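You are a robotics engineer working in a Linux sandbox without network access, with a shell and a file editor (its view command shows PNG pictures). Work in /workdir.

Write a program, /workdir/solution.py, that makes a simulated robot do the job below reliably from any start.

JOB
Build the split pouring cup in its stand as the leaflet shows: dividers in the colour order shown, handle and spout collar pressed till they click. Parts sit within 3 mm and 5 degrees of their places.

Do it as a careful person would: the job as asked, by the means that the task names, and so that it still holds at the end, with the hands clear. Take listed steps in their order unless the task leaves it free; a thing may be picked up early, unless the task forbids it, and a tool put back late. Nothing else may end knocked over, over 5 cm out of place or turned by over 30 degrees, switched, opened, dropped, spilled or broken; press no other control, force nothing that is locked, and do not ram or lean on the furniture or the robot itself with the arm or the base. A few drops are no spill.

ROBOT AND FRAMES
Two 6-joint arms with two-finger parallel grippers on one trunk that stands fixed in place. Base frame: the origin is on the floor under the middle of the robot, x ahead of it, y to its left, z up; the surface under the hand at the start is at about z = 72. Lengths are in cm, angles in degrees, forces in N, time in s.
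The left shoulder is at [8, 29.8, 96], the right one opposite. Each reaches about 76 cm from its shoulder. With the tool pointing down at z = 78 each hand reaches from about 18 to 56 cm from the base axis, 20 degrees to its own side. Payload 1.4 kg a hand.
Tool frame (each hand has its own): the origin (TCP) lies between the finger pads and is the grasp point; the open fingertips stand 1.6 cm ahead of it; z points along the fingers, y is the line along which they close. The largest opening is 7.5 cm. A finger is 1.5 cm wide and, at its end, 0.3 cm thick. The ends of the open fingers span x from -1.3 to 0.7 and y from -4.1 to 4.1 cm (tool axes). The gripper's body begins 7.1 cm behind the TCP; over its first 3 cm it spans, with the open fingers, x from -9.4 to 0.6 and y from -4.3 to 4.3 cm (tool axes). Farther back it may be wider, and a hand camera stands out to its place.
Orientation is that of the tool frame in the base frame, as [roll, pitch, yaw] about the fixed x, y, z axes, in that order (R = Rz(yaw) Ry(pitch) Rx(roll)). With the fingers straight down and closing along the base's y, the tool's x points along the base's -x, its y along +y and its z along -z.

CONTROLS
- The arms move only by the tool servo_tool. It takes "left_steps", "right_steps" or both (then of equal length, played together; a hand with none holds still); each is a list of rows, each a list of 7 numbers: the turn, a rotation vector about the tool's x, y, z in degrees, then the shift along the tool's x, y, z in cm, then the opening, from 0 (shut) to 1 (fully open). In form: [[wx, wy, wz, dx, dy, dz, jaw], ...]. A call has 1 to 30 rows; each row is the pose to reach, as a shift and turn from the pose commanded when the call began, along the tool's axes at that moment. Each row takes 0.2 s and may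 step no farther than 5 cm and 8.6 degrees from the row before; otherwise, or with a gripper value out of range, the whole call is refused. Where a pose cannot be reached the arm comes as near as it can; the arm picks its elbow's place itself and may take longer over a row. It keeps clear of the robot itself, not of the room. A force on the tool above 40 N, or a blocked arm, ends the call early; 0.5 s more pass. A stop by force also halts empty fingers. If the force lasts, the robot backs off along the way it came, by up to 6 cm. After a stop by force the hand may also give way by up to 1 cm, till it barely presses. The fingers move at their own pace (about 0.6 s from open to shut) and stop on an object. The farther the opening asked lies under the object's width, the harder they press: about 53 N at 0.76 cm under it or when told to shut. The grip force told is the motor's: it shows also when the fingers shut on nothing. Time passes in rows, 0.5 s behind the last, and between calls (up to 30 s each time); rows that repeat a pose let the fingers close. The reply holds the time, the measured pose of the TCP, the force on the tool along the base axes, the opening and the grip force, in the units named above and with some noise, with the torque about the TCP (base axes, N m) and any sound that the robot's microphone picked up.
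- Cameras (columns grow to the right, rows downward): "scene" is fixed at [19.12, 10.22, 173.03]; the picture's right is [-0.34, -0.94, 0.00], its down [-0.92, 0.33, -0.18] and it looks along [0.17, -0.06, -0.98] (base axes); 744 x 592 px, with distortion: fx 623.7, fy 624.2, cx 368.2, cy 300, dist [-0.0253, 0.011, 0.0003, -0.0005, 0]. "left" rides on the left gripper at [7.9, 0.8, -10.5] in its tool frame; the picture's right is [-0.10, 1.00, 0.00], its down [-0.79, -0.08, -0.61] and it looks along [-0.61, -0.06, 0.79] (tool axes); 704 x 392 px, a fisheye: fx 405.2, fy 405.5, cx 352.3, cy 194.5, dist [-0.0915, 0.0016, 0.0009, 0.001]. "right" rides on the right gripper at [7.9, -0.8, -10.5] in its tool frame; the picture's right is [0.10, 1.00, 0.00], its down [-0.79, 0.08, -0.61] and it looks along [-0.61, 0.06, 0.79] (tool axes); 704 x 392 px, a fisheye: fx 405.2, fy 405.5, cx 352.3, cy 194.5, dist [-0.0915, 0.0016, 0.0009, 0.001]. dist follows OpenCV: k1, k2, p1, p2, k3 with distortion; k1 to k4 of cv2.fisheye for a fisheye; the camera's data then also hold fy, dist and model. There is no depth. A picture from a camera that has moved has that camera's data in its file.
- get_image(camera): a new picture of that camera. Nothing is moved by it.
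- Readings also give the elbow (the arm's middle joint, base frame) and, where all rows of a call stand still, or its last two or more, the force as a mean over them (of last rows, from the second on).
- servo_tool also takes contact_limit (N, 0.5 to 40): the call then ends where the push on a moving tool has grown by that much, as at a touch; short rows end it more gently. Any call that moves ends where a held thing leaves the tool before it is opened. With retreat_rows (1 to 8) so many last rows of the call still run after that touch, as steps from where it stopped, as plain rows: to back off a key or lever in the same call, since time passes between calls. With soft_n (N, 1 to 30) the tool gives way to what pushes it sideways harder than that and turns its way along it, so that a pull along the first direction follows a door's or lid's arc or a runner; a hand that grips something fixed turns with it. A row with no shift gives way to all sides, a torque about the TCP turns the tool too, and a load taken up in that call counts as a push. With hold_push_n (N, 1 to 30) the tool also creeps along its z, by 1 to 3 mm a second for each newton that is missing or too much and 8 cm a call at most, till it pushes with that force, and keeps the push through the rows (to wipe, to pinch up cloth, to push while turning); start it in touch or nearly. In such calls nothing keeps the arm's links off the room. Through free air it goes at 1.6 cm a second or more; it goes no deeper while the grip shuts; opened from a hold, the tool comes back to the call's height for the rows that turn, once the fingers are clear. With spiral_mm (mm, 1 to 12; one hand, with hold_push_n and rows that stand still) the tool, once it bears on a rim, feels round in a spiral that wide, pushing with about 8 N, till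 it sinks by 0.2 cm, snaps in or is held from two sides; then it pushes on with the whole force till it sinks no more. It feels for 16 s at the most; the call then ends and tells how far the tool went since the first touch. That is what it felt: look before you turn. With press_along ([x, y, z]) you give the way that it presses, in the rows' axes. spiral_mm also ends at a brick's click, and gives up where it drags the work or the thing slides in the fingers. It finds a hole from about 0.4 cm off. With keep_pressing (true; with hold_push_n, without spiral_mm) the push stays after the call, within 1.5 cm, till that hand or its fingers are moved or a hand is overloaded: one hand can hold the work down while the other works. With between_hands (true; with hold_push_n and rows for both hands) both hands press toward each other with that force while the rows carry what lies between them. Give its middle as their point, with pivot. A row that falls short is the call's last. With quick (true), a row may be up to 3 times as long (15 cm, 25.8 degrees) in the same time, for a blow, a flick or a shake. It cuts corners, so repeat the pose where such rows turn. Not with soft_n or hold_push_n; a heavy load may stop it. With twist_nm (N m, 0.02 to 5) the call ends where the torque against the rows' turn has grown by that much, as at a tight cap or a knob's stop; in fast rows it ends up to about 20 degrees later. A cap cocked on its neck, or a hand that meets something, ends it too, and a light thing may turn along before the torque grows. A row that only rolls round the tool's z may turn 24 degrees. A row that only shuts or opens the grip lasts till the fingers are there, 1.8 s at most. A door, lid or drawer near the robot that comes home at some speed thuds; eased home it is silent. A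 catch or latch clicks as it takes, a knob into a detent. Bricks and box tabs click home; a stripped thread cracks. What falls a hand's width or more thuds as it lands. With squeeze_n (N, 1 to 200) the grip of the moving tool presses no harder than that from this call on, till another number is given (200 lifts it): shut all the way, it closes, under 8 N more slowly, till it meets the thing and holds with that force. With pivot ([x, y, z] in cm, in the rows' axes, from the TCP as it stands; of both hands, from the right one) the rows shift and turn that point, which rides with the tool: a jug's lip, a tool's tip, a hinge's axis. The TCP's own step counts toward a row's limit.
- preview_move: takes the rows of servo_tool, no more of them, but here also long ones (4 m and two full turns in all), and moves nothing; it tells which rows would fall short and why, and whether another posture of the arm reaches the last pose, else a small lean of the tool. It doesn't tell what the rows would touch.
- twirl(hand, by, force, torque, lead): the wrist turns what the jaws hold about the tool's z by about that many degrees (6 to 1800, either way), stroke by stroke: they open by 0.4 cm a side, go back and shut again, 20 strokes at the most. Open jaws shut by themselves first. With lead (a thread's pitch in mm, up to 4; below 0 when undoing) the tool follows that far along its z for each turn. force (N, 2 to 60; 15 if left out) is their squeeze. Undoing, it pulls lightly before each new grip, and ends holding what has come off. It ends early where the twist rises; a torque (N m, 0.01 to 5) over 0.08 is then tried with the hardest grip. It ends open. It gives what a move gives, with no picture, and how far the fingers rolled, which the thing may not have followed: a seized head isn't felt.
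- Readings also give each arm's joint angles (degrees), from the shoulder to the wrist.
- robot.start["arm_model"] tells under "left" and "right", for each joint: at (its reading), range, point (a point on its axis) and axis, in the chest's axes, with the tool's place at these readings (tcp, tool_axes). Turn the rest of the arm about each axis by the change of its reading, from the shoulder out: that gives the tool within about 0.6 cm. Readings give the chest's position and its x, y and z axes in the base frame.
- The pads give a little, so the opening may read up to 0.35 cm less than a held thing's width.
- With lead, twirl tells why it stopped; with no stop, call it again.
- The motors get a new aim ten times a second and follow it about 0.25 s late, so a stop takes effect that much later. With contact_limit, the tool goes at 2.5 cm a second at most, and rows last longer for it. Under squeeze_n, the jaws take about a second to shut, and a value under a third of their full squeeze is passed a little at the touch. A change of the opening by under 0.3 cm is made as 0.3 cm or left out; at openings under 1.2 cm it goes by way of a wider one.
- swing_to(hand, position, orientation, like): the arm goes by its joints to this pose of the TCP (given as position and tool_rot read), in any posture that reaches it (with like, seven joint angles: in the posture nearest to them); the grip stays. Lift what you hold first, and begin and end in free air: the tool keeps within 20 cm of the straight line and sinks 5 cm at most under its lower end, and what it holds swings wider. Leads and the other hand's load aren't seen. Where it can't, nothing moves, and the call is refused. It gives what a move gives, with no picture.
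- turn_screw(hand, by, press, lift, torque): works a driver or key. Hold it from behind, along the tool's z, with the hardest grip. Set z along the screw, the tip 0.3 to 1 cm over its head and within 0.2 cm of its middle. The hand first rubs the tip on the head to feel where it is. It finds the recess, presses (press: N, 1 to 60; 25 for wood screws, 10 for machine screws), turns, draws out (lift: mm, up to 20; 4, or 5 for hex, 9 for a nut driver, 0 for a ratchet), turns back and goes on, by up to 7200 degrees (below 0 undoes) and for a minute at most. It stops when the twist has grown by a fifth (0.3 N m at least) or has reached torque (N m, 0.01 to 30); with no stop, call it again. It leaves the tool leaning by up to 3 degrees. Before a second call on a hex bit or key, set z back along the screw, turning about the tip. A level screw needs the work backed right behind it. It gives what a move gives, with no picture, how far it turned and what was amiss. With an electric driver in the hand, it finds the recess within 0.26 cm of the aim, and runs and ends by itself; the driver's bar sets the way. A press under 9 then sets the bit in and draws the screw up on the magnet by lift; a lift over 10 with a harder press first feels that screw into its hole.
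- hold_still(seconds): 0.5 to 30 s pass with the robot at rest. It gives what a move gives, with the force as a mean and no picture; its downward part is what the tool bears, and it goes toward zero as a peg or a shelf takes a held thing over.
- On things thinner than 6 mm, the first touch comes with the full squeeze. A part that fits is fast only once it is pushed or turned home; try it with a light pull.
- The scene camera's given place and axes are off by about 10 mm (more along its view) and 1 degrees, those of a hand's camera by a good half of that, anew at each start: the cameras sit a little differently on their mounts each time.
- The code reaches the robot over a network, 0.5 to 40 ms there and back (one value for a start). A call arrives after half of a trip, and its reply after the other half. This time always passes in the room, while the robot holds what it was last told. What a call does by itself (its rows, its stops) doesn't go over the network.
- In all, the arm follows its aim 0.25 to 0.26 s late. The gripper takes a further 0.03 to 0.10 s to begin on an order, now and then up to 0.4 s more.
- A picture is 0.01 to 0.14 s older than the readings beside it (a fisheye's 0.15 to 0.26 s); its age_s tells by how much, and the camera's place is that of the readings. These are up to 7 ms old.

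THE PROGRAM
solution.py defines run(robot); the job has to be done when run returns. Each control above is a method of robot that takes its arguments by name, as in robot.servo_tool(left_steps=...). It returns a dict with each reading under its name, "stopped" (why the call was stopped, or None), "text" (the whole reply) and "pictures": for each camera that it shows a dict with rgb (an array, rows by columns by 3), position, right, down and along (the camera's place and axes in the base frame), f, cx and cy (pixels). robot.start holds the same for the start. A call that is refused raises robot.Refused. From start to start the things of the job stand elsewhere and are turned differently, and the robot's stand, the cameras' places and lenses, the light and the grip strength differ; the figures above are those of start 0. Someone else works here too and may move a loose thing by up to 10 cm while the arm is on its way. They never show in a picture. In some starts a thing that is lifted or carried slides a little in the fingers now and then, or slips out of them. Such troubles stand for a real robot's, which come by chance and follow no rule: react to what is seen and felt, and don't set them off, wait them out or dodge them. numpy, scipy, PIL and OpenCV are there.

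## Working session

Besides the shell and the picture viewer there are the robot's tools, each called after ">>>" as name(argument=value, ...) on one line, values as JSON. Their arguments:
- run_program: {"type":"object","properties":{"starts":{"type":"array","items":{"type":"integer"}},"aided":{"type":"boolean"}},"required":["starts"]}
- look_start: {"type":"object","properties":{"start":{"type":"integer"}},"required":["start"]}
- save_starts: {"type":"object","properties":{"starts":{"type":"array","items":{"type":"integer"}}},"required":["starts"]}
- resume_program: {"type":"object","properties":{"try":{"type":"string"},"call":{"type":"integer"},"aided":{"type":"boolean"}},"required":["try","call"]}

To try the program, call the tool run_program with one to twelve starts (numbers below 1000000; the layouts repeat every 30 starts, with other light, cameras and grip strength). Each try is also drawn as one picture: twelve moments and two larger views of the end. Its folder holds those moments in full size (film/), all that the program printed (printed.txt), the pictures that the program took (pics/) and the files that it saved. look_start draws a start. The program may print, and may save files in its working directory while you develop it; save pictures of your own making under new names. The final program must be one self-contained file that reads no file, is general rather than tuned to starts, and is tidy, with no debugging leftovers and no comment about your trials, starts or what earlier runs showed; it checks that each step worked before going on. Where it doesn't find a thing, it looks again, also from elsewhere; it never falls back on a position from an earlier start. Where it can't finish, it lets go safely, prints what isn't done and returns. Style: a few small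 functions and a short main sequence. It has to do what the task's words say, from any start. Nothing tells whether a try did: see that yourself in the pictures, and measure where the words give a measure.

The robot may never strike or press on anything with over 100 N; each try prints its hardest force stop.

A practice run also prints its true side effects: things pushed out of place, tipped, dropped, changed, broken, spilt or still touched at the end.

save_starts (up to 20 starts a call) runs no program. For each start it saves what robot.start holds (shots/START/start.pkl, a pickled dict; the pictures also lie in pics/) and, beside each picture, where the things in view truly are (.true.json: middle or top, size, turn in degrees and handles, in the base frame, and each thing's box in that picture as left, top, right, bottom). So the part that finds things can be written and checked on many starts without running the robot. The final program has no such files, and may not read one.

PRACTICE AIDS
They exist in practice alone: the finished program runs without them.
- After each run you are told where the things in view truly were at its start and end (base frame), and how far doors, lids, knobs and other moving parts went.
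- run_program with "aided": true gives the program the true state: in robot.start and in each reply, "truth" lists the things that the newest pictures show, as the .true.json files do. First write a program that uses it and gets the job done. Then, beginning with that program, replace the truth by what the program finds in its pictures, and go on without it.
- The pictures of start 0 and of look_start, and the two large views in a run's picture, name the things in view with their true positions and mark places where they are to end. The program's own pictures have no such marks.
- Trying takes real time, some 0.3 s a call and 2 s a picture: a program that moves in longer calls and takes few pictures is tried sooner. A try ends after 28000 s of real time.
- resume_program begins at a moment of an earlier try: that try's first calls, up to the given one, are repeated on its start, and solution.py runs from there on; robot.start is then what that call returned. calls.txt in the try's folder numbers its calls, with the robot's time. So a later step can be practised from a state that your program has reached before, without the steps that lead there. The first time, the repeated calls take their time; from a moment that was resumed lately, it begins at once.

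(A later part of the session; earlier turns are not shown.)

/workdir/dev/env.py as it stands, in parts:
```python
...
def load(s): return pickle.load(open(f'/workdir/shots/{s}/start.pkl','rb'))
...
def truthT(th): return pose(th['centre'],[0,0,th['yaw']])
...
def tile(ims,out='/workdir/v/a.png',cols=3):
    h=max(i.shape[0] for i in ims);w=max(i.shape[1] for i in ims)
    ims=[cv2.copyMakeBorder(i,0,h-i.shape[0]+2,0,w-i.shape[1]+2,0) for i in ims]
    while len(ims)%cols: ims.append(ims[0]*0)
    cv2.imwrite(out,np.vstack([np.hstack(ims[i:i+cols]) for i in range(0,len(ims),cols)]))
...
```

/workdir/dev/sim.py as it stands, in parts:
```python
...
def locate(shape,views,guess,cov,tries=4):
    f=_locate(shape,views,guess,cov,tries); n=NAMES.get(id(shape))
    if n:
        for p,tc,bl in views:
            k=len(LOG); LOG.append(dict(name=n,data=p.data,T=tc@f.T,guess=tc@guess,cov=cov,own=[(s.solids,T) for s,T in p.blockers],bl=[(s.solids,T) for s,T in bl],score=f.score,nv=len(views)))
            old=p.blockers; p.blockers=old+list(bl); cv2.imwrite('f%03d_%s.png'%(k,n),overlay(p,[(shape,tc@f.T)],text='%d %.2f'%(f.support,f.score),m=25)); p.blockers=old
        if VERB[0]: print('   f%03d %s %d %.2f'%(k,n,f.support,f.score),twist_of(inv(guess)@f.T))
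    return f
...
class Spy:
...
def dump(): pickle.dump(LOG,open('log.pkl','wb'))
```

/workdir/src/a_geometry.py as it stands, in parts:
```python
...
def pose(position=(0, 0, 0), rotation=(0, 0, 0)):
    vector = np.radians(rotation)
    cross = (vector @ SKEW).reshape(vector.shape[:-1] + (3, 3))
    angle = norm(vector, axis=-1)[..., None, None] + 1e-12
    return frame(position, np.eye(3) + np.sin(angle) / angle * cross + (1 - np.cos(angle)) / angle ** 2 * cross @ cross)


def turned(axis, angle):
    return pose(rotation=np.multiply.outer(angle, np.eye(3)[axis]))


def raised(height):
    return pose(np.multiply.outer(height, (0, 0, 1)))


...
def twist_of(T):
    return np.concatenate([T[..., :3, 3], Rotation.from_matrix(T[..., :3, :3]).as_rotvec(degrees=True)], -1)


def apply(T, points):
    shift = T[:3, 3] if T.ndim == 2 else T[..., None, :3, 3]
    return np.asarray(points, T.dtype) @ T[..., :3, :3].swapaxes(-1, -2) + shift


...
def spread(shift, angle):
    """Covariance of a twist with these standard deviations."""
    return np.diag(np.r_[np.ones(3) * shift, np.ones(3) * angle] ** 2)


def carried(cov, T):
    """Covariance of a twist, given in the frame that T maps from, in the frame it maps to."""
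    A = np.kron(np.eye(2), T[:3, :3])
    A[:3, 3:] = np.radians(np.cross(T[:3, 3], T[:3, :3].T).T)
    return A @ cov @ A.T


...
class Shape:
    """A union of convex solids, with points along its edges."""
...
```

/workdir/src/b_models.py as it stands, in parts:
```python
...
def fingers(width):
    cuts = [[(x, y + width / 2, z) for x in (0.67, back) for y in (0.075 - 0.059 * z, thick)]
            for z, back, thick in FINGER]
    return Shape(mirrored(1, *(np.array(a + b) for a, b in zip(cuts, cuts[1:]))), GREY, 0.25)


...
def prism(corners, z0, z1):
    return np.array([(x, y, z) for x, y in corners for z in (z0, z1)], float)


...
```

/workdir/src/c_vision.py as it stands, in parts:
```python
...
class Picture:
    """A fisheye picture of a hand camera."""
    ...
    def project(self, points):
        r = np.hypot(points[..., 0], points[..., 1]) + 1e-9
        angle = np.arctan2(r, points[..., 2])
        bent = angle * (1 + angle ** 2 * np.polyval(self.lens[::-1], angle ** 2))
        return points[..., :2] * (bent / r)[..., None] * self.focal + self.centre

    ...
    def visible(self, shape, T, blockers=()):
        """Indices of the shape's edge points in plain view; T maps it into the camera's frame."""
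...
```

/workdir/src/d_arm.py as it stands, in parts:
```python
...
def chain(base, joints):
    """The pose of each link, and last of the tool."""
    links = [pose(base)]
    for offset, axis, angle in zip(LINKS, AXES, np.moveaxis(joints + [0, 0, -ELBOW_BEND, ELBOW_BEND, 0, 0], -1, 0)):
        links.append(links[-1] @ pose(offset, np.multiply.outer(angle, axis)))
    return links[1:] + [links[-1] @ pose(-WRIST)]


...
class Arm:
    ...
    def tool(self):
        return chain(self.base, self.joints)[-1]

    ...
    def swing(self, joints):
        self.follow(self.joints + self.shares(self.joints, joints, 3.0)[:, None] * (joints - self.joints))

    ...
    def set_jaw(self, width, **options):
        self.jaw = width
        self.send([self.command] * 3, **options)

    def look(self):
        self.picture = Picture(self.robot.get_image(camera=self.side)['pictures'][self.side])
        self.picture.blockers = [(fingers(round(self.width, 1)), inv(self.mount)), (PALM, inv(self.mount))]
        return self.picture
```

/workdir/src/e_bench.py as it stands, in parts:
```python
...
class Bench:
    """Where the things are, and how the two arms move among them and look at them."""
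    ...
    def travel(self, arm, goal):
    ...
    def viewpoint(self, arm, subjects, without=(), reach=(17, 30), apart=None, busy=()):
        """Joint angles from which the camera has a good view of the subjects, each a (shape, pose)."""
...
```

View /workdir/v/b.png

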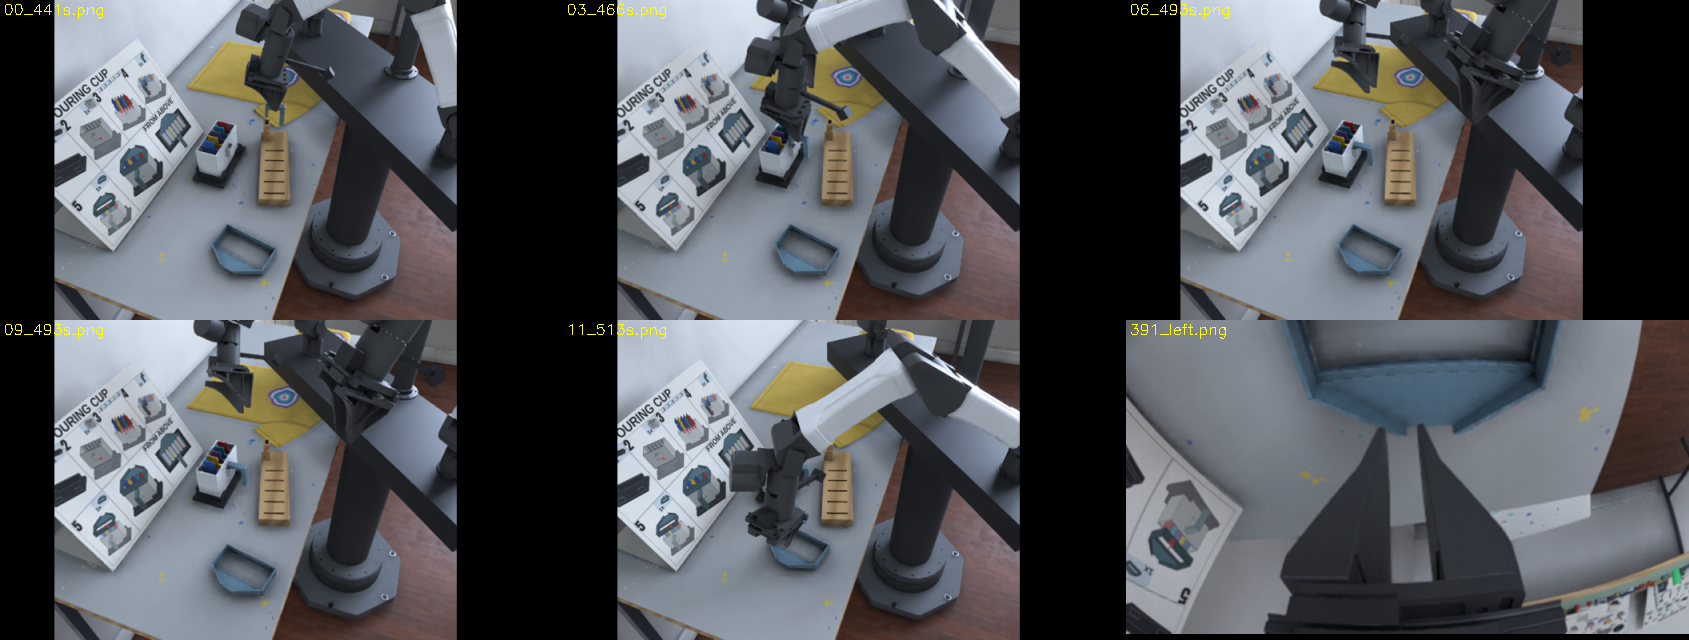

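View /workdir/v/a.png

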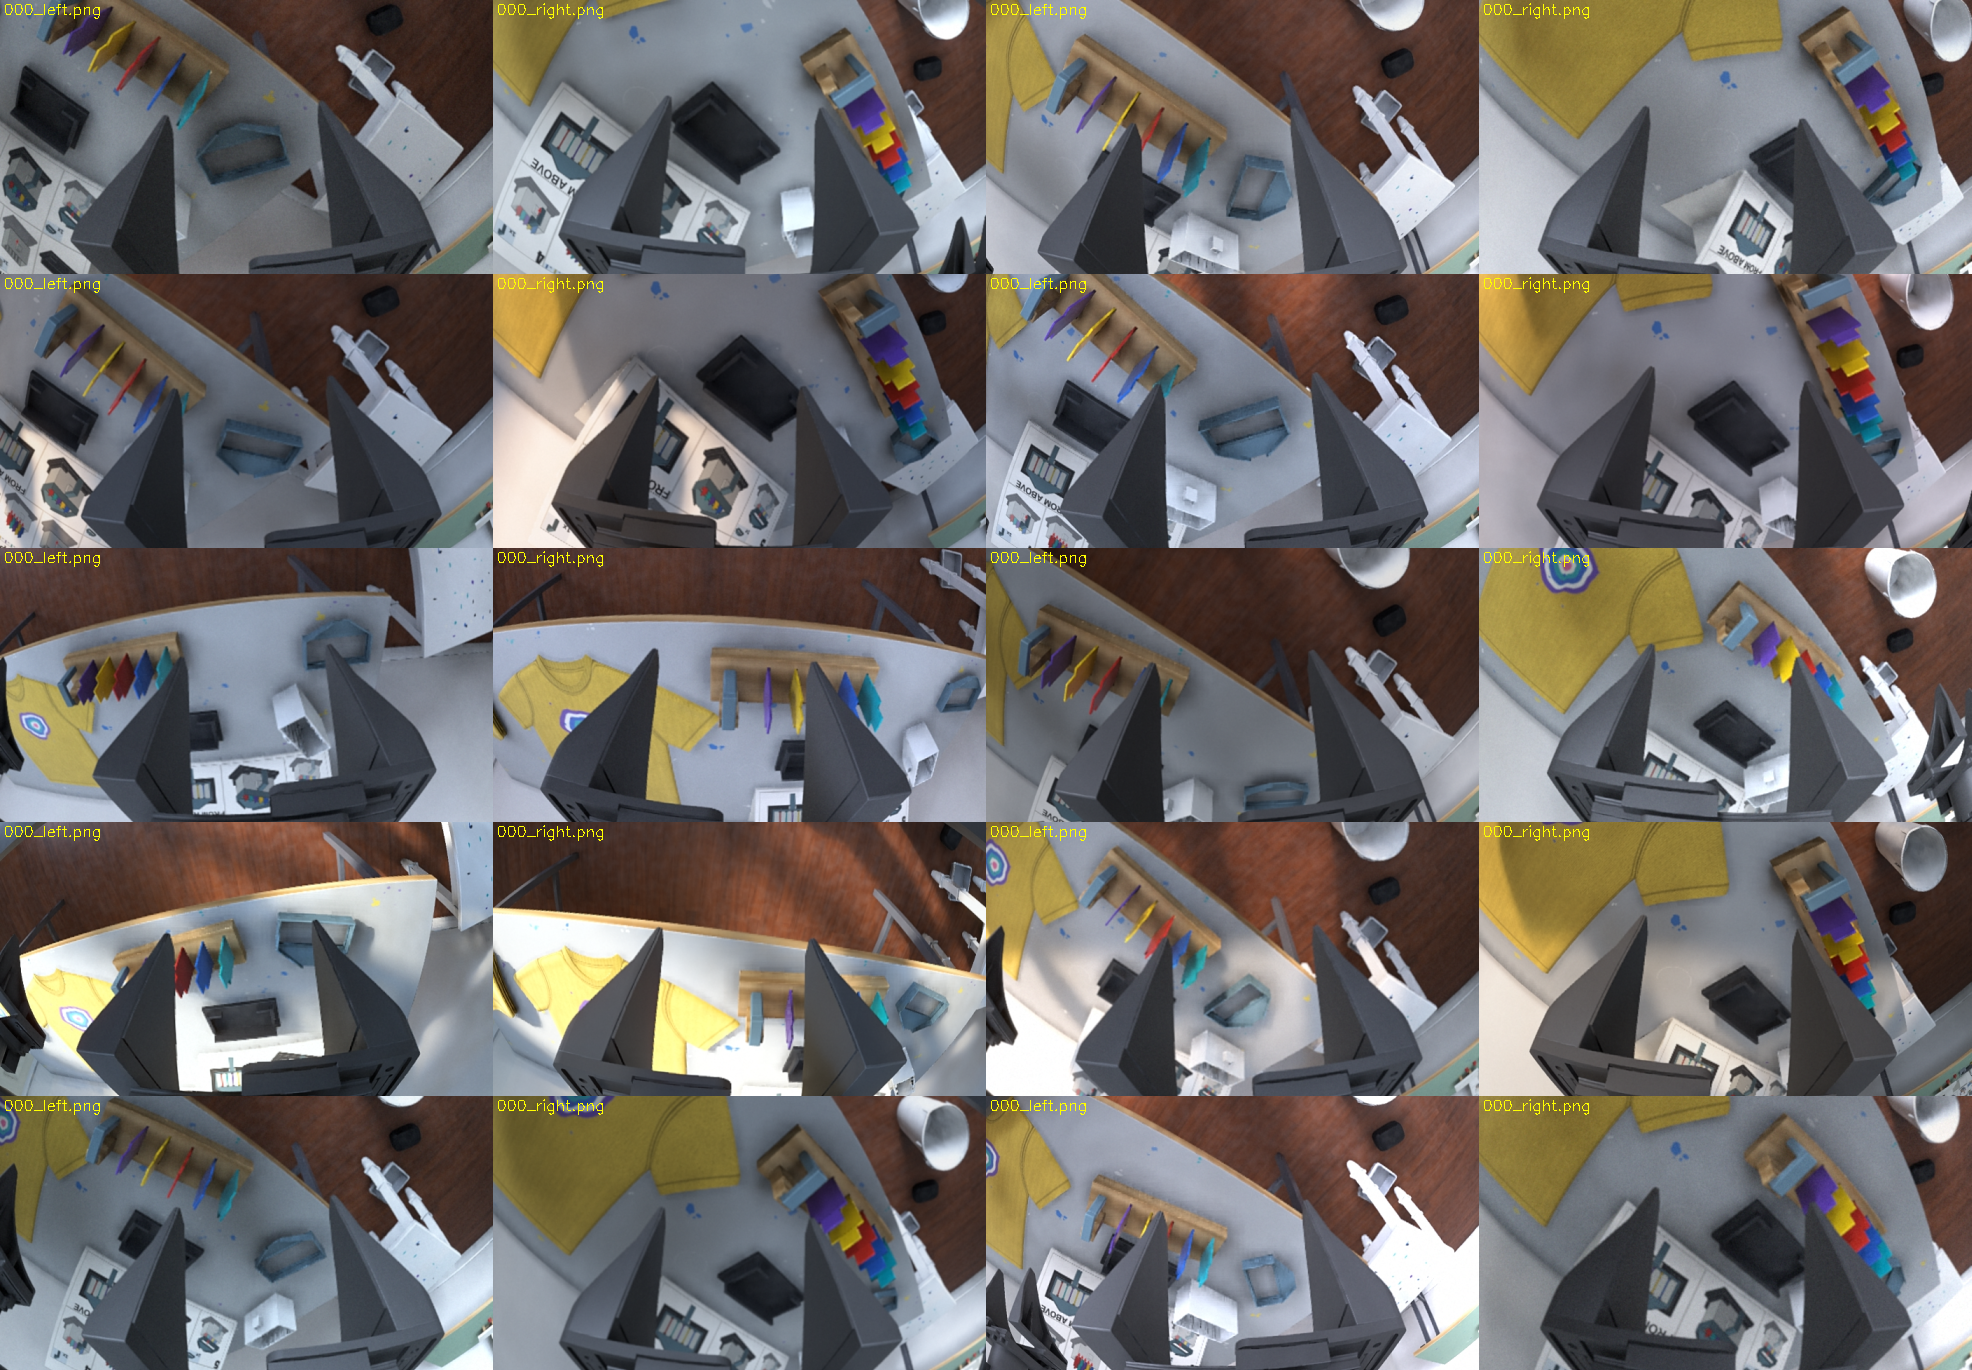

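```bash
cd /workdir; cp solution.py dev/s_insert.py; cat > solution.py <<'E'
exec(open('/workdir/dev/sim.py').read())
PATCH=Shape([box(x-1,x+1,y-1,y+1,0,6) for x in (-12,0,12) for y in (-12,0,12)],step=2)
def run(robot):
    robot=Spy(robot); b=Bench(robot); L,R=b.arms; out=[]
    for t in robot.start['truth']: TRUTH[t['name']]=t
    for a in b.arms: out.append((a.side,a.picture.data,a.reading,a.mount,a.width))
    for a in b.arms: a.swing(REST); a.set_jaw(1.0)
    FURNITURE.append((Shape([box(17,130,-70,90,0,27)],step=200),raised(TABLE)))
    for a,aim in ((L,(50,20)),(R,(50,0)),(L,(68,25)),(R,(66,5)),(L,(62,5)),(R,(62,-12))):
        b.travel(a,b.viewpoint(a,[(PATCH,pose((*aim,TABLE)))],reach=(38,55))); out.append((a.side,a.look().data,a.reading,a.mount,a.width))
    S=truthT(TRUTH['cup stand'])
    for a in (R,L,R):
        b.travel(a,b.viewpoint(a,[(PATCH,S@pose((0,18,9))@turned(0,62))],reach=(35,55),apart=(a.tool@a.mount)[:3,3])); out.append((a.side,a.look().data,a.reading,a.mount,a.width))
    pickle.dump((out,TRUTH),open('survey.pkl','wb'))
E
```

```text
(no output)
```

>>> run_program(starts=[12,17,23,37,40,58], aided=true)

```text
start 12: the program ran to its end; ended at 60 s after 28 calls; force stops 0; side effects: none; picture: runs/021_start12/film.png
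truly, at the start (base frame, cm): split cup body middle [68.2, 41.1, 76.2], turned 40.0 degrees; blue divider middle [46.7, 17.1, 77.5], turned -84.0 degrees; yellow divider middle [47.4, 10.0, 77.5], turned -84.0 degrees; purple divider middle [47.8, 6.4, 77.5], turned -84.0 degrees; teal divider middle [46.3, 20.7, 77.5], turned -84.0 degrees; red divider middle [47.1, 13.6, 77.5], turned -84.0 degrees; cup handle middle [48.3, 1.7, 78.1], turned -84.0 degrees; spout collar middle [48.6, 34.6, 73.4], turned -103.0 degrees; divider holder middle [47.3, 11.0, 76.1], turned -84.0 degrees
truly, at the end (base frame, cm): split cup body middle [68.2, 41.1, 76.2], turned 40.0 degrees; blue divider middle [46.7, 17.1, 77.5], turned -84.0 degrees; yellow divider middle [47.4, 10.0, 77.5], turned -84.0 degrees; purple divider middle [47.8, 6.4, 77.5], turned -84.0 degrees; teal divider middle [46.3, 20.7, 77.5], turned -84.0 degrees; red divider middle [47.1, 13.6, 77.5], turned -84.0 degrees; cup handle middle [48.3, 1.7, 78.1], turned -84.0 degrees; spout collar middle [48.6, 34.6, 73.4], turned -103.0 degrees; split cup leaflet middle [88.2, 25.8, 85.3], turned -89.0 degrees; divider holder middle [47.3, 11.0, 76.1], turned -84.0 degrees; cup stand middle [65.5, 19.0, 74.1], turned -90.0 degrees

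start 17: the program ran to its end; ended at 47 s after 23 calls; force stops 0; side effects: none; picture: runs/021_start17/film.png
truly, at the start (base frame, cm): split cup body middle [77.9, 18.5, 76.2], turned -138.0 degrees; blue divider middle [46.7, 14.6, 77.5], turned -141.0 degrees; yellow divider middle [41.1, 10.0, 77.5], turned -141.0 degrees; purple divider middle [38.3, 7.8, 77.5], turned -141.0 degrees; teal divider middle [49.5, 16.8, 77.5], turned -141.0 degrees; red divider middle [43.9, 12.3, 77.5], turned -141.0 degrees; cup handle middle [34.7, 4.7, 78.1], turned -141.0 degrees; spout collar middle [63.7, 23.9, 73.4], turned -47.0 degrees; divider holder middle [41.9, 10.7, 76.1], turned -141.0 degrees; yellow painting t-shirt middle [29.3, -29.9, 72.2], its own corners (two of the hem, then the upper outer ends) [[33.9, -58.1, 72.2], [57.4, -34.6, 72.2], [39.0, -4.0, 72.3], [3.3, -39.7, 72.3]], the middle of its top edge [14.9, -15.6, 72.2], 100% lying open; cup stand middle [59.7, 2.5, 74.1], turned -135.0 degrees
truly, at the end (base frame, cm): split cup body middle [77.9, 18.5, 76.2], turned -138.0 degrees; blue divider middle [46.7, 14.6, 77.5], turned -141.0 degrees; yellow divider middle [41.1, 10.0, 77.5], turned -141.0 degrees; purple divider middle [38.3, 7.8, 77.5], turned -141.0 degrees; teal divider middle [49.5, 16.8, 77.5], turned -141.0 degrees; red divider middle [43.9, 12.3, 77.5], turned -141.0 degrees; cup handle middle [34.7, 4.7, 78.1], turned -141.0 degrees; spout collar middle [63.7, 23.9, 73.4], turned -47.0 degrees; split cup leaflet middle [86.0, -0.6, 85.3], turned -130.0 degrees; cup stand middle [59.7, 2.5, 74.1], turned -135.0 degrees; yellow painting t-shirt middle [29.3, -29.9, 72.2], its own corners (two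 of the hem, then the upper outer ends) [[33.9, -58.1, 72.2], [57.4, -34.6, 72.2], [39.0, -4.0, 72.3], [3.3, -39.7, 72.3]], the middle of its top edge [14.9, -15.6, 72.2], 100% lying open

start 23: the program ran to its end; ended at 51 s after 24 calls; force stops 0; side effects: none; picture: runs/021_start23/film.png
truly, at the start (base frame, cm): split cup body middle [79.6, 25.3, 76.2], turned -40.0 degrees; blue divider middle [40.9, 18.0, 77.5], turned -126.0 degrees; yellow divider middle [36.7, 12.1, 77.5], turned -126.0 degrees; purple divider middle [34.6, 9.2, 77.5], turned -126.0 degrees; teal divider middle [43.1, 20.9, 77.5], turned -126.0 degrees; red divider middle [38.8, 15.0, 77.5], turned -126.0 degrees; cup handle middle [31.9, 5.4, 78.1], turned -126.0 degrees; spout collar middle [60.2, 29.6, 73.4], turned 122.0 degrees; divider holder middle [37.3, 12.9, 76.1], turned -126.0 degrees; yellow painting t-shirt middle [25.7, -26.4, 72.2], its own corners (two of the hem, then the upper outer ends) [[30.4, -54.6, 72.2], [53.9, -31.0, 72.2], [35.5, -0.4, 72.3], [-0.2, -36.2, 72.3]], the middle of its top edge [11.4, -12.1, 72.2], 100% lying open; cup stand middle [56.2, 6.0, 74.1], turned -135.0 degrees
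truly, at the end (base frame, cm): split cup body middle [79.6, 25.3, 76.2], turned -40.0 degrees; blue divider middle [40.9, 18.0, 77.5], turned -126.0 degrees; yellow divider middle [36.7, 12.1, 77.5], turned -126.0 degrees; purple divider middle [34.6, 9.2, 77.5], turned -126.0 degrees; teal divider middle [43.1, 20.9, 77.5], turned -126.0 degrees; red divider middle [38.8, 15.0, 77.5], turned -126.0 degrees; cup handle middle [31.9, 5.4, 78.1], turned -126.0 degrees; spout collar middle [60.2, 29.6, 73.4], turned 122.0 degrees; yellow painting t-shirt middle [25.7, -26.4, 72.2], its own corners (two of the hem, then the upper outer ends) [[30.4, -54.6, 72.2], [53.9, -31.0, 72.2], [35.5, -0.4, 72.3], [-0.2, -36.2, 72.3]], the middle of its top edge [11.4, -12.1, 72.2], 100% lying open; split cup leaflet middle [77.3, -3.8, 85.3], turned -135.0 degrees; cup stand middle [56.2, 6.0, 74.1], turned -135.0 degrees; divider holder middle [37.3, 12.9, 76.1], turned -126.0 degrees

start 37: the program ran to its end; ended at 50 s after 23 calls; force stops 0; side effects: none; picture: runs/021_start37/film.png
truly, at the start (base frame, cm): split cup body middle [69.6, 8.0, 76.2], turned -131.0 degrees; blue divider middle [41.2, 8.3, 77.5], turned -144.0 degrees; yellow divider middle [35.4, 4.0, 77.5], turned -144.0 degrees; purple divider middle [32.5, 1.9, 77.5], turned -144.0 degrees; teal divider middle [44.1, 10.4, 77.5], turned -144.0 degrees; red divider middle [38.3, 6.2, 77.5], turned -144.0 degrees; cup handle middle [28.7, -0.9, 78.1], turned -144.0 degrees; spout collar middle [56.6, 20.5, 73.4], turned -71.0 degrees; divider holder middle [36.2, 4.6, 76.1], turned -144.0 degrees; cup stand middle [52.7, -4.6, 74.1], turned -135.0 degrees; yellow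 painting t-shirt middle [22.2, -37.0, 72.2], its own corners (two of the hem, then the upper outer ends) [[26.8, -65.2, 72.2], [50.4, -41.6, 72.2], [31.9, -11.1, 72.3], [-3.8, -46.8, 72.3]], the middle of its top edge [7.9, -22.7, 72.2], 100% lying open
truly, at the end (base frame, cm): split cup body middle [69.6, 8.0, 76.2], turned -131.0 degrees; blue divider middle [41.2, 8.3, 77.5], turned -144.0 degrees; yellow divider middle [35.4, 4.0, 77.5], turned -144.0 degrees; purple divider middle [32.5, 1.9, 77.5], turned -144.0 degrees; teal divider middle [44.1, 10.4, 77.5], turned -144.0 degrees; red divider middle [38.3, 6.2, 77.5], turned -144.0 degrees; cup handle middle [28.7, -0.9, 78.1], turned -144.0 degrees; spout collar middle [56.6, 20.5, 73.4], turned -71.0 degrees; split cup leaflet middle [73.8, -14.4, 85.3], turned -135.0 degrees; cup stand middle [52.7, -4.6, 74.1], turned -135.0 degrees; yellow painting t-shirt middle [22.2, -37.0, 72.2], its own corners (two of the hem, then the upper outer ends) [[26.8, -65.2, 72.2], [50.4, -41.6, 72.2], [31.9, -11.1, 72.3], [-3.8, -46.8, 72.3]], the middle of its top edge [7.9, -22.7, 72.2], 100% lying open; divider holder middle [36.2, 4.6, 76.1], turned -144.0 degrees

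start 40: the program ran to its end; ended at 66 s after 29 calls; force stops 0; side effects: none; picture: runs/021_start40/film.png
truly, at the start (base frame, cm): split cup body middle [63.8, 32.1, 76.2], turned 30.0 degrees; blue divider middle [47.0, 7.2, 77.5], turned -90.0 degrees; yellow divider middle [47.1, 0.0, 77.5], turned -90.0 degrees; purple divider middle [47.1, -3.6, 77.5], turned -90.0 degrees; teal divider middle [47.0, 10.8, 77.5], turned -90.0 degrees; red divider middle [47.0, 3.6, 77.5], turned -90.0 degrees; cup handle middle [47.2, -8.3, 78.1], turned -90.0 degrees; spout collar middle [48.0, 39.3, 73.4], turned 92.0 degrees; divider holder middle [47.1, 1.0, 76.1], turned -90.0 degrees; cup stand middle [65.5, 9.0, 74.1], turned -90.0 degrees
truly, at the end (base frame, cm): split cup body middle [63.8, 32.1, 76.2], turned 30.0 degrees; blue divider middle [47.0, 7.2, 77.5], turned -90.0 degrees; yellow divider middle [47.1, 0.0, 77.5], turned -90.0 degrees; purple divider middle [47.1, -3.6, 77.5], turned -90.0 degrees; teal divider middle [47.0, 10.8, 77.5], turned -90.0 degrees; red divider middle [47.0, 3.6, 77.5], turned -90.0 degrees; cup handle middle [47.2, -8.3, 78.1], turned -90.0 degrees; spout collar middle [48.0, 39.3, 73.4], turned 92.0 degrees; yellow painting t-shirt middle [66.9, -35.5, 72.2], its own corners (two of the hem, then the upper outer ends) [[90.0, -52.2, 72.2], [90.0, -18.9, 72.2], [55.4, -10.3, 72.3], [55.4, -60.7, 72.3]], the middle of its top edge [46.6, -35.5, 72.2], 100% lying open; divider holder middle [47.1, 1.0, 76.1], turned -90.0 degrees; cup stand middle [65.5, 9.0, 74.1], turned -90.0 degrees

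start 58: the program ran to its end; ended at 49 s after 24 calls; force stops 0; side effects: none; picture: runs/021_start58/film.png
truly, at the start (base frame, cm): split cup body middle [68.5, 2.3, 76.2], turned 40.0 degrees; blue divider middle [49.9, 3.6, 77.5], turned -128.0 degrees; yellow divider middle [45.5, -2.0, 77.5], turned -128.0 degrees; purple divider middle [43.3, -4.8, 77.5], turned -128.0 degrees; teal divider middle [52.2, 6.5, 77.5], turned -128.0 degrees; red divider middle [47.7, 0.8, 77.5], turned -128.0 degrees; cup handle middle [40.4, -8.6, 78.1], turned -128.0 degrees; spout collar middle [64.5, 16.6, 73.4], turned 5.0 degrees; divider holder middle [46.1, -1.2, 76.1], turned -128.0 degrees; cup stand middle [56.2, -8.1, 74.1], turned -135.0 degrees; yellow painting t-shirt middle [25.7, -40.6, 72.2], its own corners (two of the hem, then the upper outer ends) [[30.3, -68.7, 72.2], [53.9, -45.2, 72.2], [35.5, -14.6, 72.3], [-0.2, -50.3, 72.3]], the middle of its top edge [11.4, -26.2, 72.2], 100% lying open; split cup leaflet middle [70.3, -20.1, 85.3], turned -135.0 degrees
truly, at the end (base frame, cm): split cup body middle [68.5, 2.3, 76.2], turned 40.0 degrees; blue divider middle [49.9, 3.6, 77.5], turned -128.0 degrees; yellow divider middle [45.5, -2.0, 77.5], turned -128.0 degrees; purple divider middle [43.3, -4.8, 77.5], turned -128.0 degrees; teal divider middle [52.2, 6.5, 77.5], turned -128.0 degrees; red divider middle [47.7, 0.8, 77.5], turned -128.0 degrees; cup handle middle [40.4, -8.6, 78.1], turned -128.0 degrees; spout collar middle [64.5, 16.6, 73.4], turned 5.0 degrees; split cup leaflet middle [70.3, -20.1, 85.3], turned -135.0 degrees; divider holder middle [46.1, -1.2, 76.1], turned -128.0 degrees; yellow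 painting t-shirt middle [25.7, -40.6, 72.2], its own corners (two of the hem, then the upper outer ends) [[30.3, -68.7, 72.2], [53.9, -45.2, 72.2], [35.5, -14.6, 72.3], [-0.2, -50.3, 72.3]], the middle of its top edge [11.4, -26.2, 72.2], 100% lying open; cup stand middle [56.2, -8.1, 74.1], turned -135.0 degrees
```

```bash
cd /workdir; cat > dev/surv.py <<'E'
exec(open('/workdir/dev/env.py').read())
OFF={'body':('split cup body',[0,.65,-4.25]),'collar':('spout collar',[0,-1.6,-1.4]),'stand':('cup stand',[0,0,-1.9]),'holder':('divider holder',[0,0,-4.1]),'leaflet':('split cup leaflet',[0,-9.6,-13.3])}
def survey(s,run=21):
    out,t=pickle.load(open('/workdir/runs/%03d_start%d/survey.pkl'%(run,s),'rb')); P=[]
    for side,d,q,m,w in out:
        p=Picture(d); p.side,p.reading,p.mount=side,q,m; p.base=np.array([6,30 if side=='left' else -30,96]); p.blockers=[(fingers(round(w,1)),inv(m)),(PALM,inv(m))]; p.cam=chain(p.base,q)[-1]@m; P.append(p)
    return P,{n:truthT(t[k])@pose(o) for n,(k,o) in OFF.items() if k in t},t
STARTS=(12,17,23,37,40,58)
E
cat > dev/v_s.py <<'E'
exec(open('/workdir/dev/surv.py').read())
ims=[]
for s in (12,17,58):
    P,W,t=survey(s); ims+=[cv2.resize(np.uint8(p.rgb[...,::-1]),None,fx=.7,fy=.7,interpolation=cv2.INTER_AREA) for p in P[2:]][:9]
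print(t['split cup leaflet'])
tile(ims,cols=4)
E
python3 dev/v_s.py
```

```text
{'name': 'split cup leaflet', 'centre': [70.3, -20.1, 85.3], 'size': [42.0, 19.3, 26.5], 'yaw': -135.0, 'tilt': 0, 'foot_top_z': [72.0, 98.5]}
```

View /workdir/v/a.png

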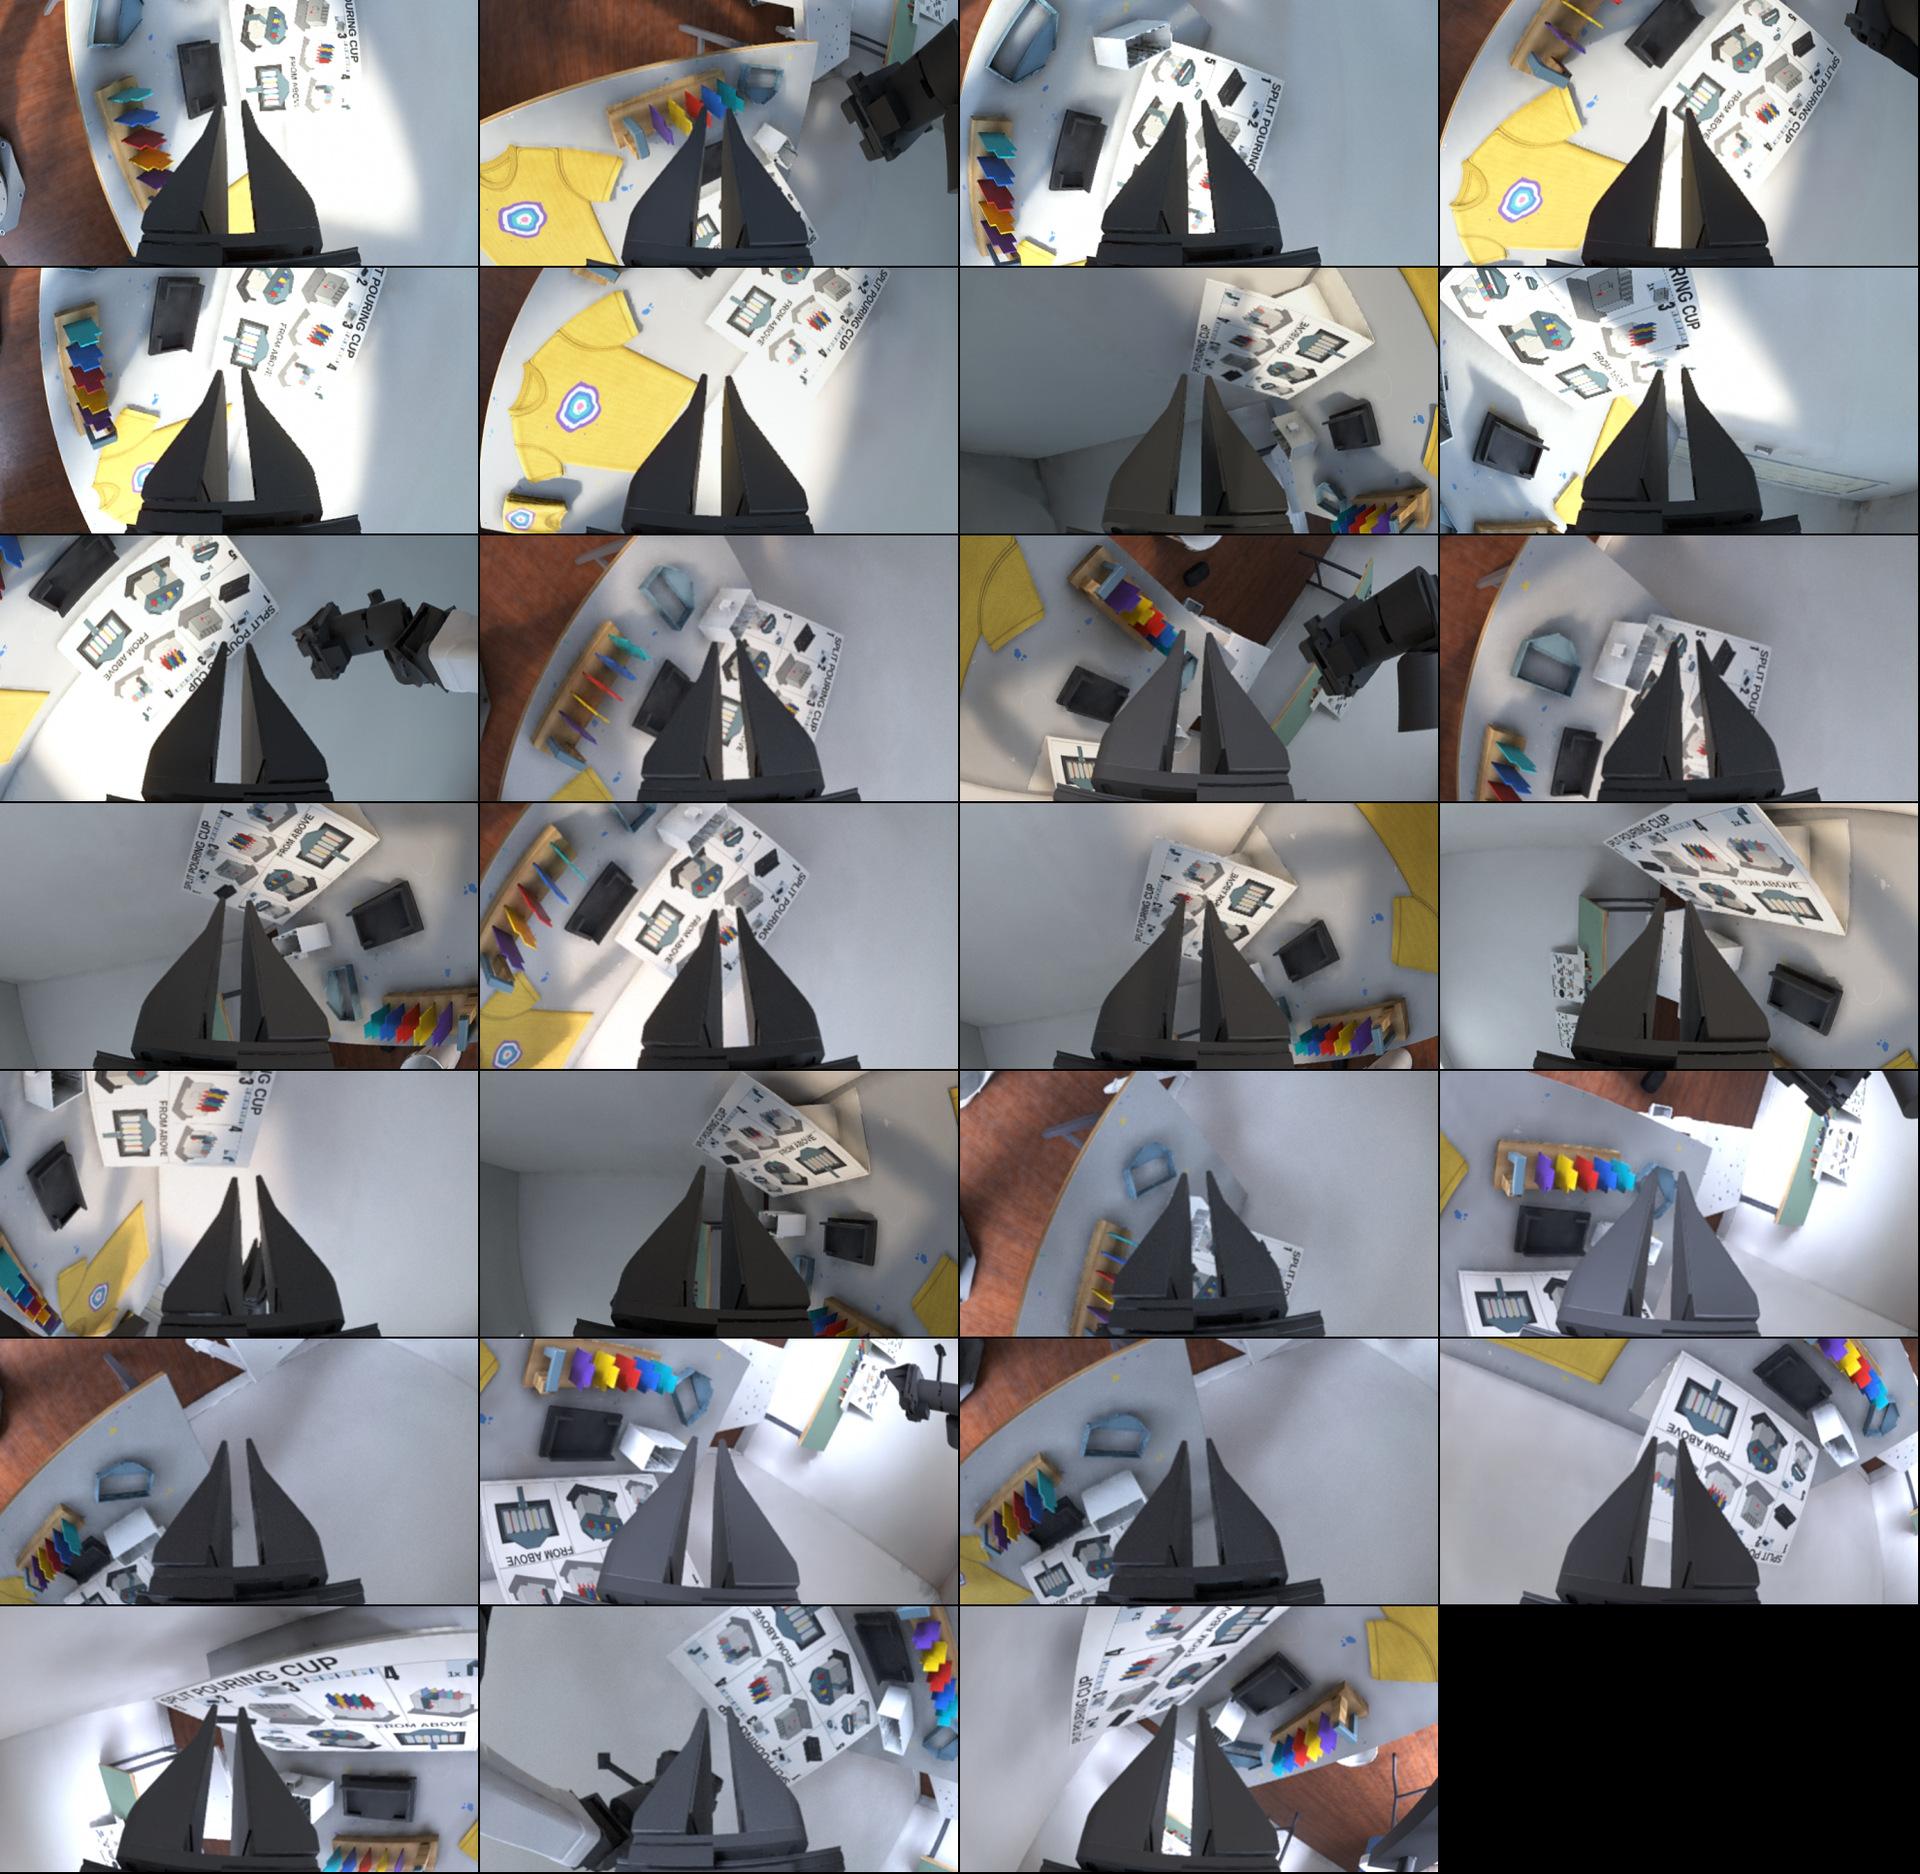

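```bash
cd /workdir; cat > dev/m_leaf.py <<'E'
exec(open('/workdir/dev/surv.py').read())
SL=turned(0,62)
sheet=Shape([apply(SL,box(-21,21,0,29.7,-.3,0))],GREY,.7)
ims=[]
for s in (23,37,40,58):
    P,W,t=survey(s)
    for k,p in enumerate(P):
        T=inv(p.cam)@W['leaflet']
        if len(p.visible(sheet,T))<140: continue
        f=locate(sheet,[(p,np.eye(4),())],T,carried(spread(.5,3),inv(T))+spread(.5,.5))
        if f.score<.4: continue
        g=np.stack(np.meshgrid(np.arange(-22,22,.07),np.arange(31,-1,-.07),[0]),-1)[:,:,0]
        uv=p.project(apply(f.T@SL,g.reshape(-1,3))).reshape(*g.shape[:2],2)
        im=np.uint8(cv2.remap(p.rgb,np.float32(uv),None,cv2.INTER_CUBIC).clip(0,255)[...,::-1]).copy()
        for x in range(-20,21,5): cv2.putText(im,'|%d'%x,(int((x+22)/.07)-2,12),0,.4,(0,0,255),1)
        for y in range(0,31,5): cv2.putText(im,'-%d'%y,(0,int((31-y)/.07)+4),0,.4,(0,0,255),1)
        cv2.putText(im,'%d/%d %.2f'%(s,k,f.score),(40,450),0,.5,(0,0,255),1); ims.append((f.support,im))
tile([i for _,i in sorted(ims,key=lambda r:-r[0])[:6]],cols=3)
E
python3 dev/m_leaf.py
```

```text
(no output)
```

View /workdir/v/a.png

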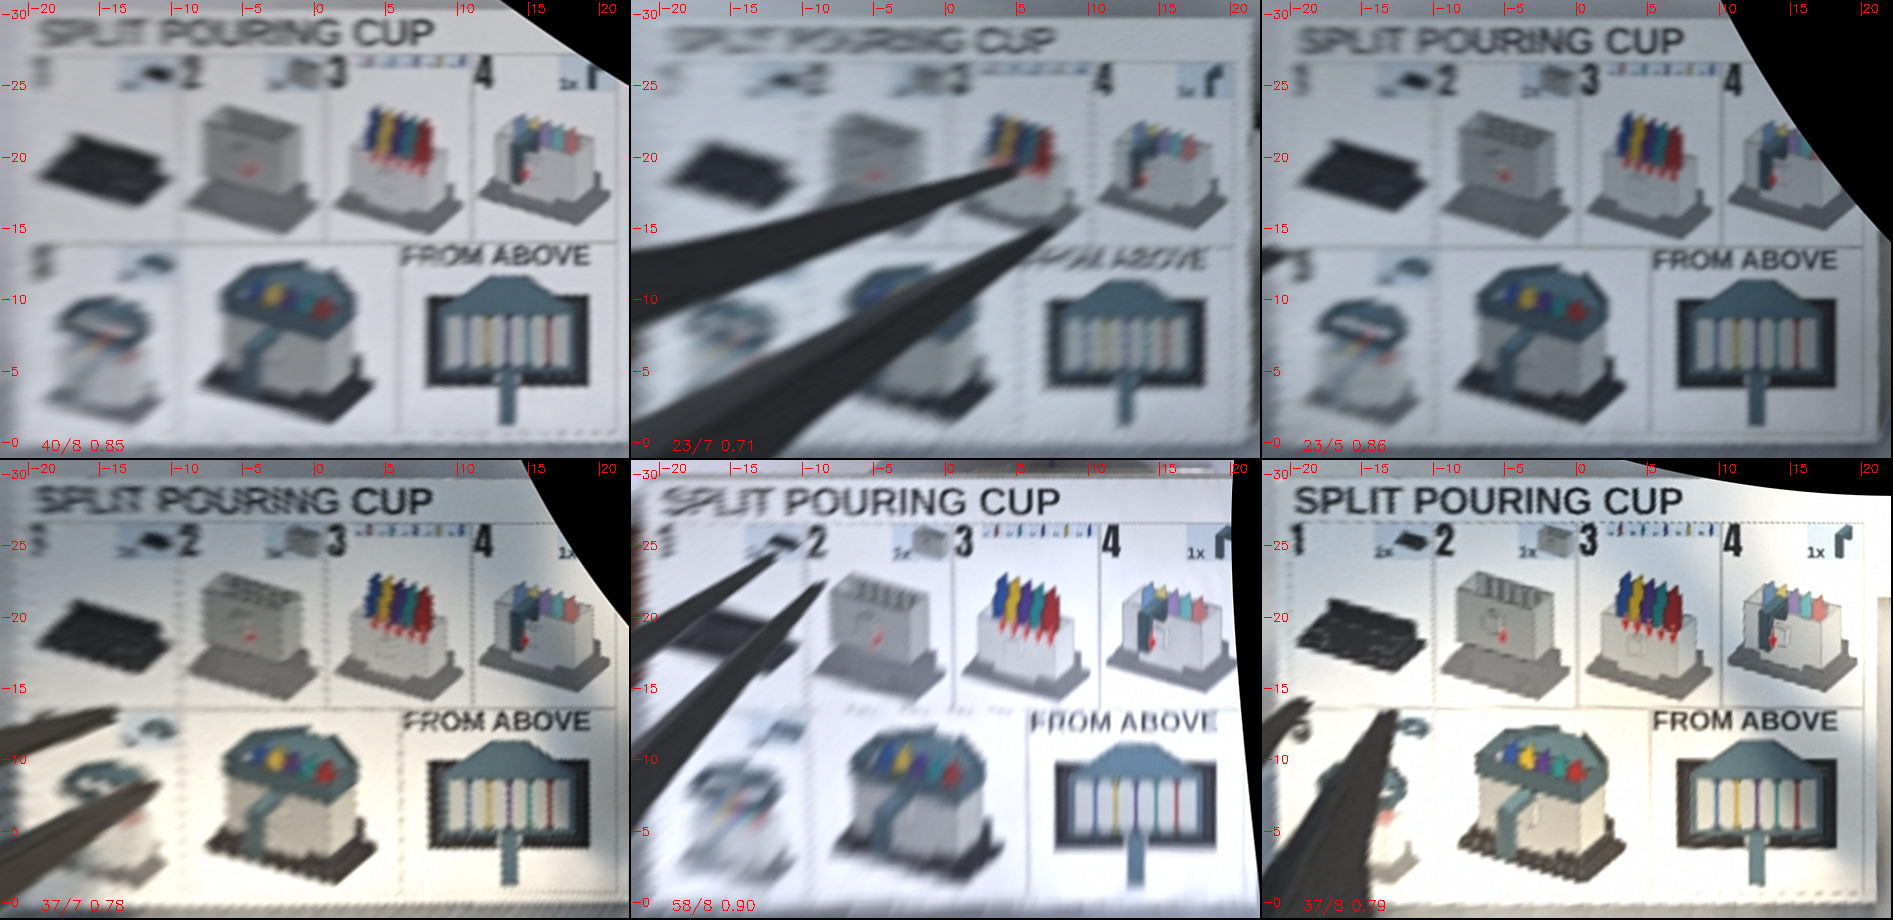

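```bash
cd /workdir; cat > dev/m_leaf2.py <<'E'
exec(open('/workdir/dev/surv.py').read())
SL=turned(0,62)
POLY=[[(-19.4,18.3),(-17.3,21.2),(-11,19.4),(-10.6,17.8),(-12.6,15.9)],[(-8.4,22.2),(-6.5,23.2),(-1.5,21.8),(-1.6,17.5),(-8.3,17.5)],[(-9.5,16.3),(-8.3,17.5),(-1.6,17.5),(-.4,16.8),(-2.5,14.2)],
 [(-7,10.6),(-4,12.2),(-1,12.3),(2.1,9.6),(2,4.8),(-6.8,5.2)],[(-8.4,3.9),(-6.8,5.2),(2,4.8),(3.4,4.3),(.6,1.2)],[(7,3.8),(7,10.1),(18.2,10.1),(18.2,3.8)],[(12.1,1.1),(13.2,1.1),(13.2,3.8),(12.1,3.8)],[(-19.6,27.2),(7.4,27.2),(7.4,29.1),(-19.6,29.1)]]
sh=Shape([apply(SL,prism(p,-.05,0)) for p in POLY],GREY,.6)
ims=[]; acc=[]
for s in STARTS:
    P,W,t=survey(s)
    for k,p in enumerate(P):
        T=inv(p.cam)@W['leaflet']
        if len(p.visible(sh,T))<140: continue
        f=locate(sh,[(p,np.eye(4),())],T,carried(spread(.5,3),inv(T))+spread(.5,.5)); print(s,k,'%d %.2f'%(f.support,f.score),twist_of(inv(T)@f.T),end=' | ')
        if f.score<.4: continue
        g=np.stack(np.meshgrid(np.arange(-22,22,.03),np.arange(31,-1,-.03),[0]),-1)[:,:,0]; Q=apply(f.T@SL,g.reshape(-1,3))
        uv=p.project(Q).reshape(*g.shape[:2],2)
        im=cv2.remap(np.where(p.rgb.max(2,keepdims=True)>-1,p.rgb,0),np.float32(uv),None,cv2.INTER_LINEAR,borderValue=(np.nan,)*3); acc.append(im/np.nanpercentile(im,70))
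im=np.uint8((np.nanmedian(acc,0)*220).clip(0,255)[...,::-1]).copy()
for p in POLY: cv2.polylines(im,[np.int32([((x+22)/.03,(31-y)/.03) for x,y in p])],True,(0,200,0),1)
for x in range(-20,21,2): cv2.putText(im,'|%d'%x,(int((x+22)/.03)-2,12),0,.4,(0,0,255),1)
for y in range(0,31,2): cv2.putText(im,'-%d'%y,(0,int((31-y)/.03)+4),0,.4,(0,0,255),1)
cv2.imwrite('v/a.png',im)
E
python3 dev/m_leaf2.py 2>&1 | cut -c1-3000
```

```text
(no output)
```

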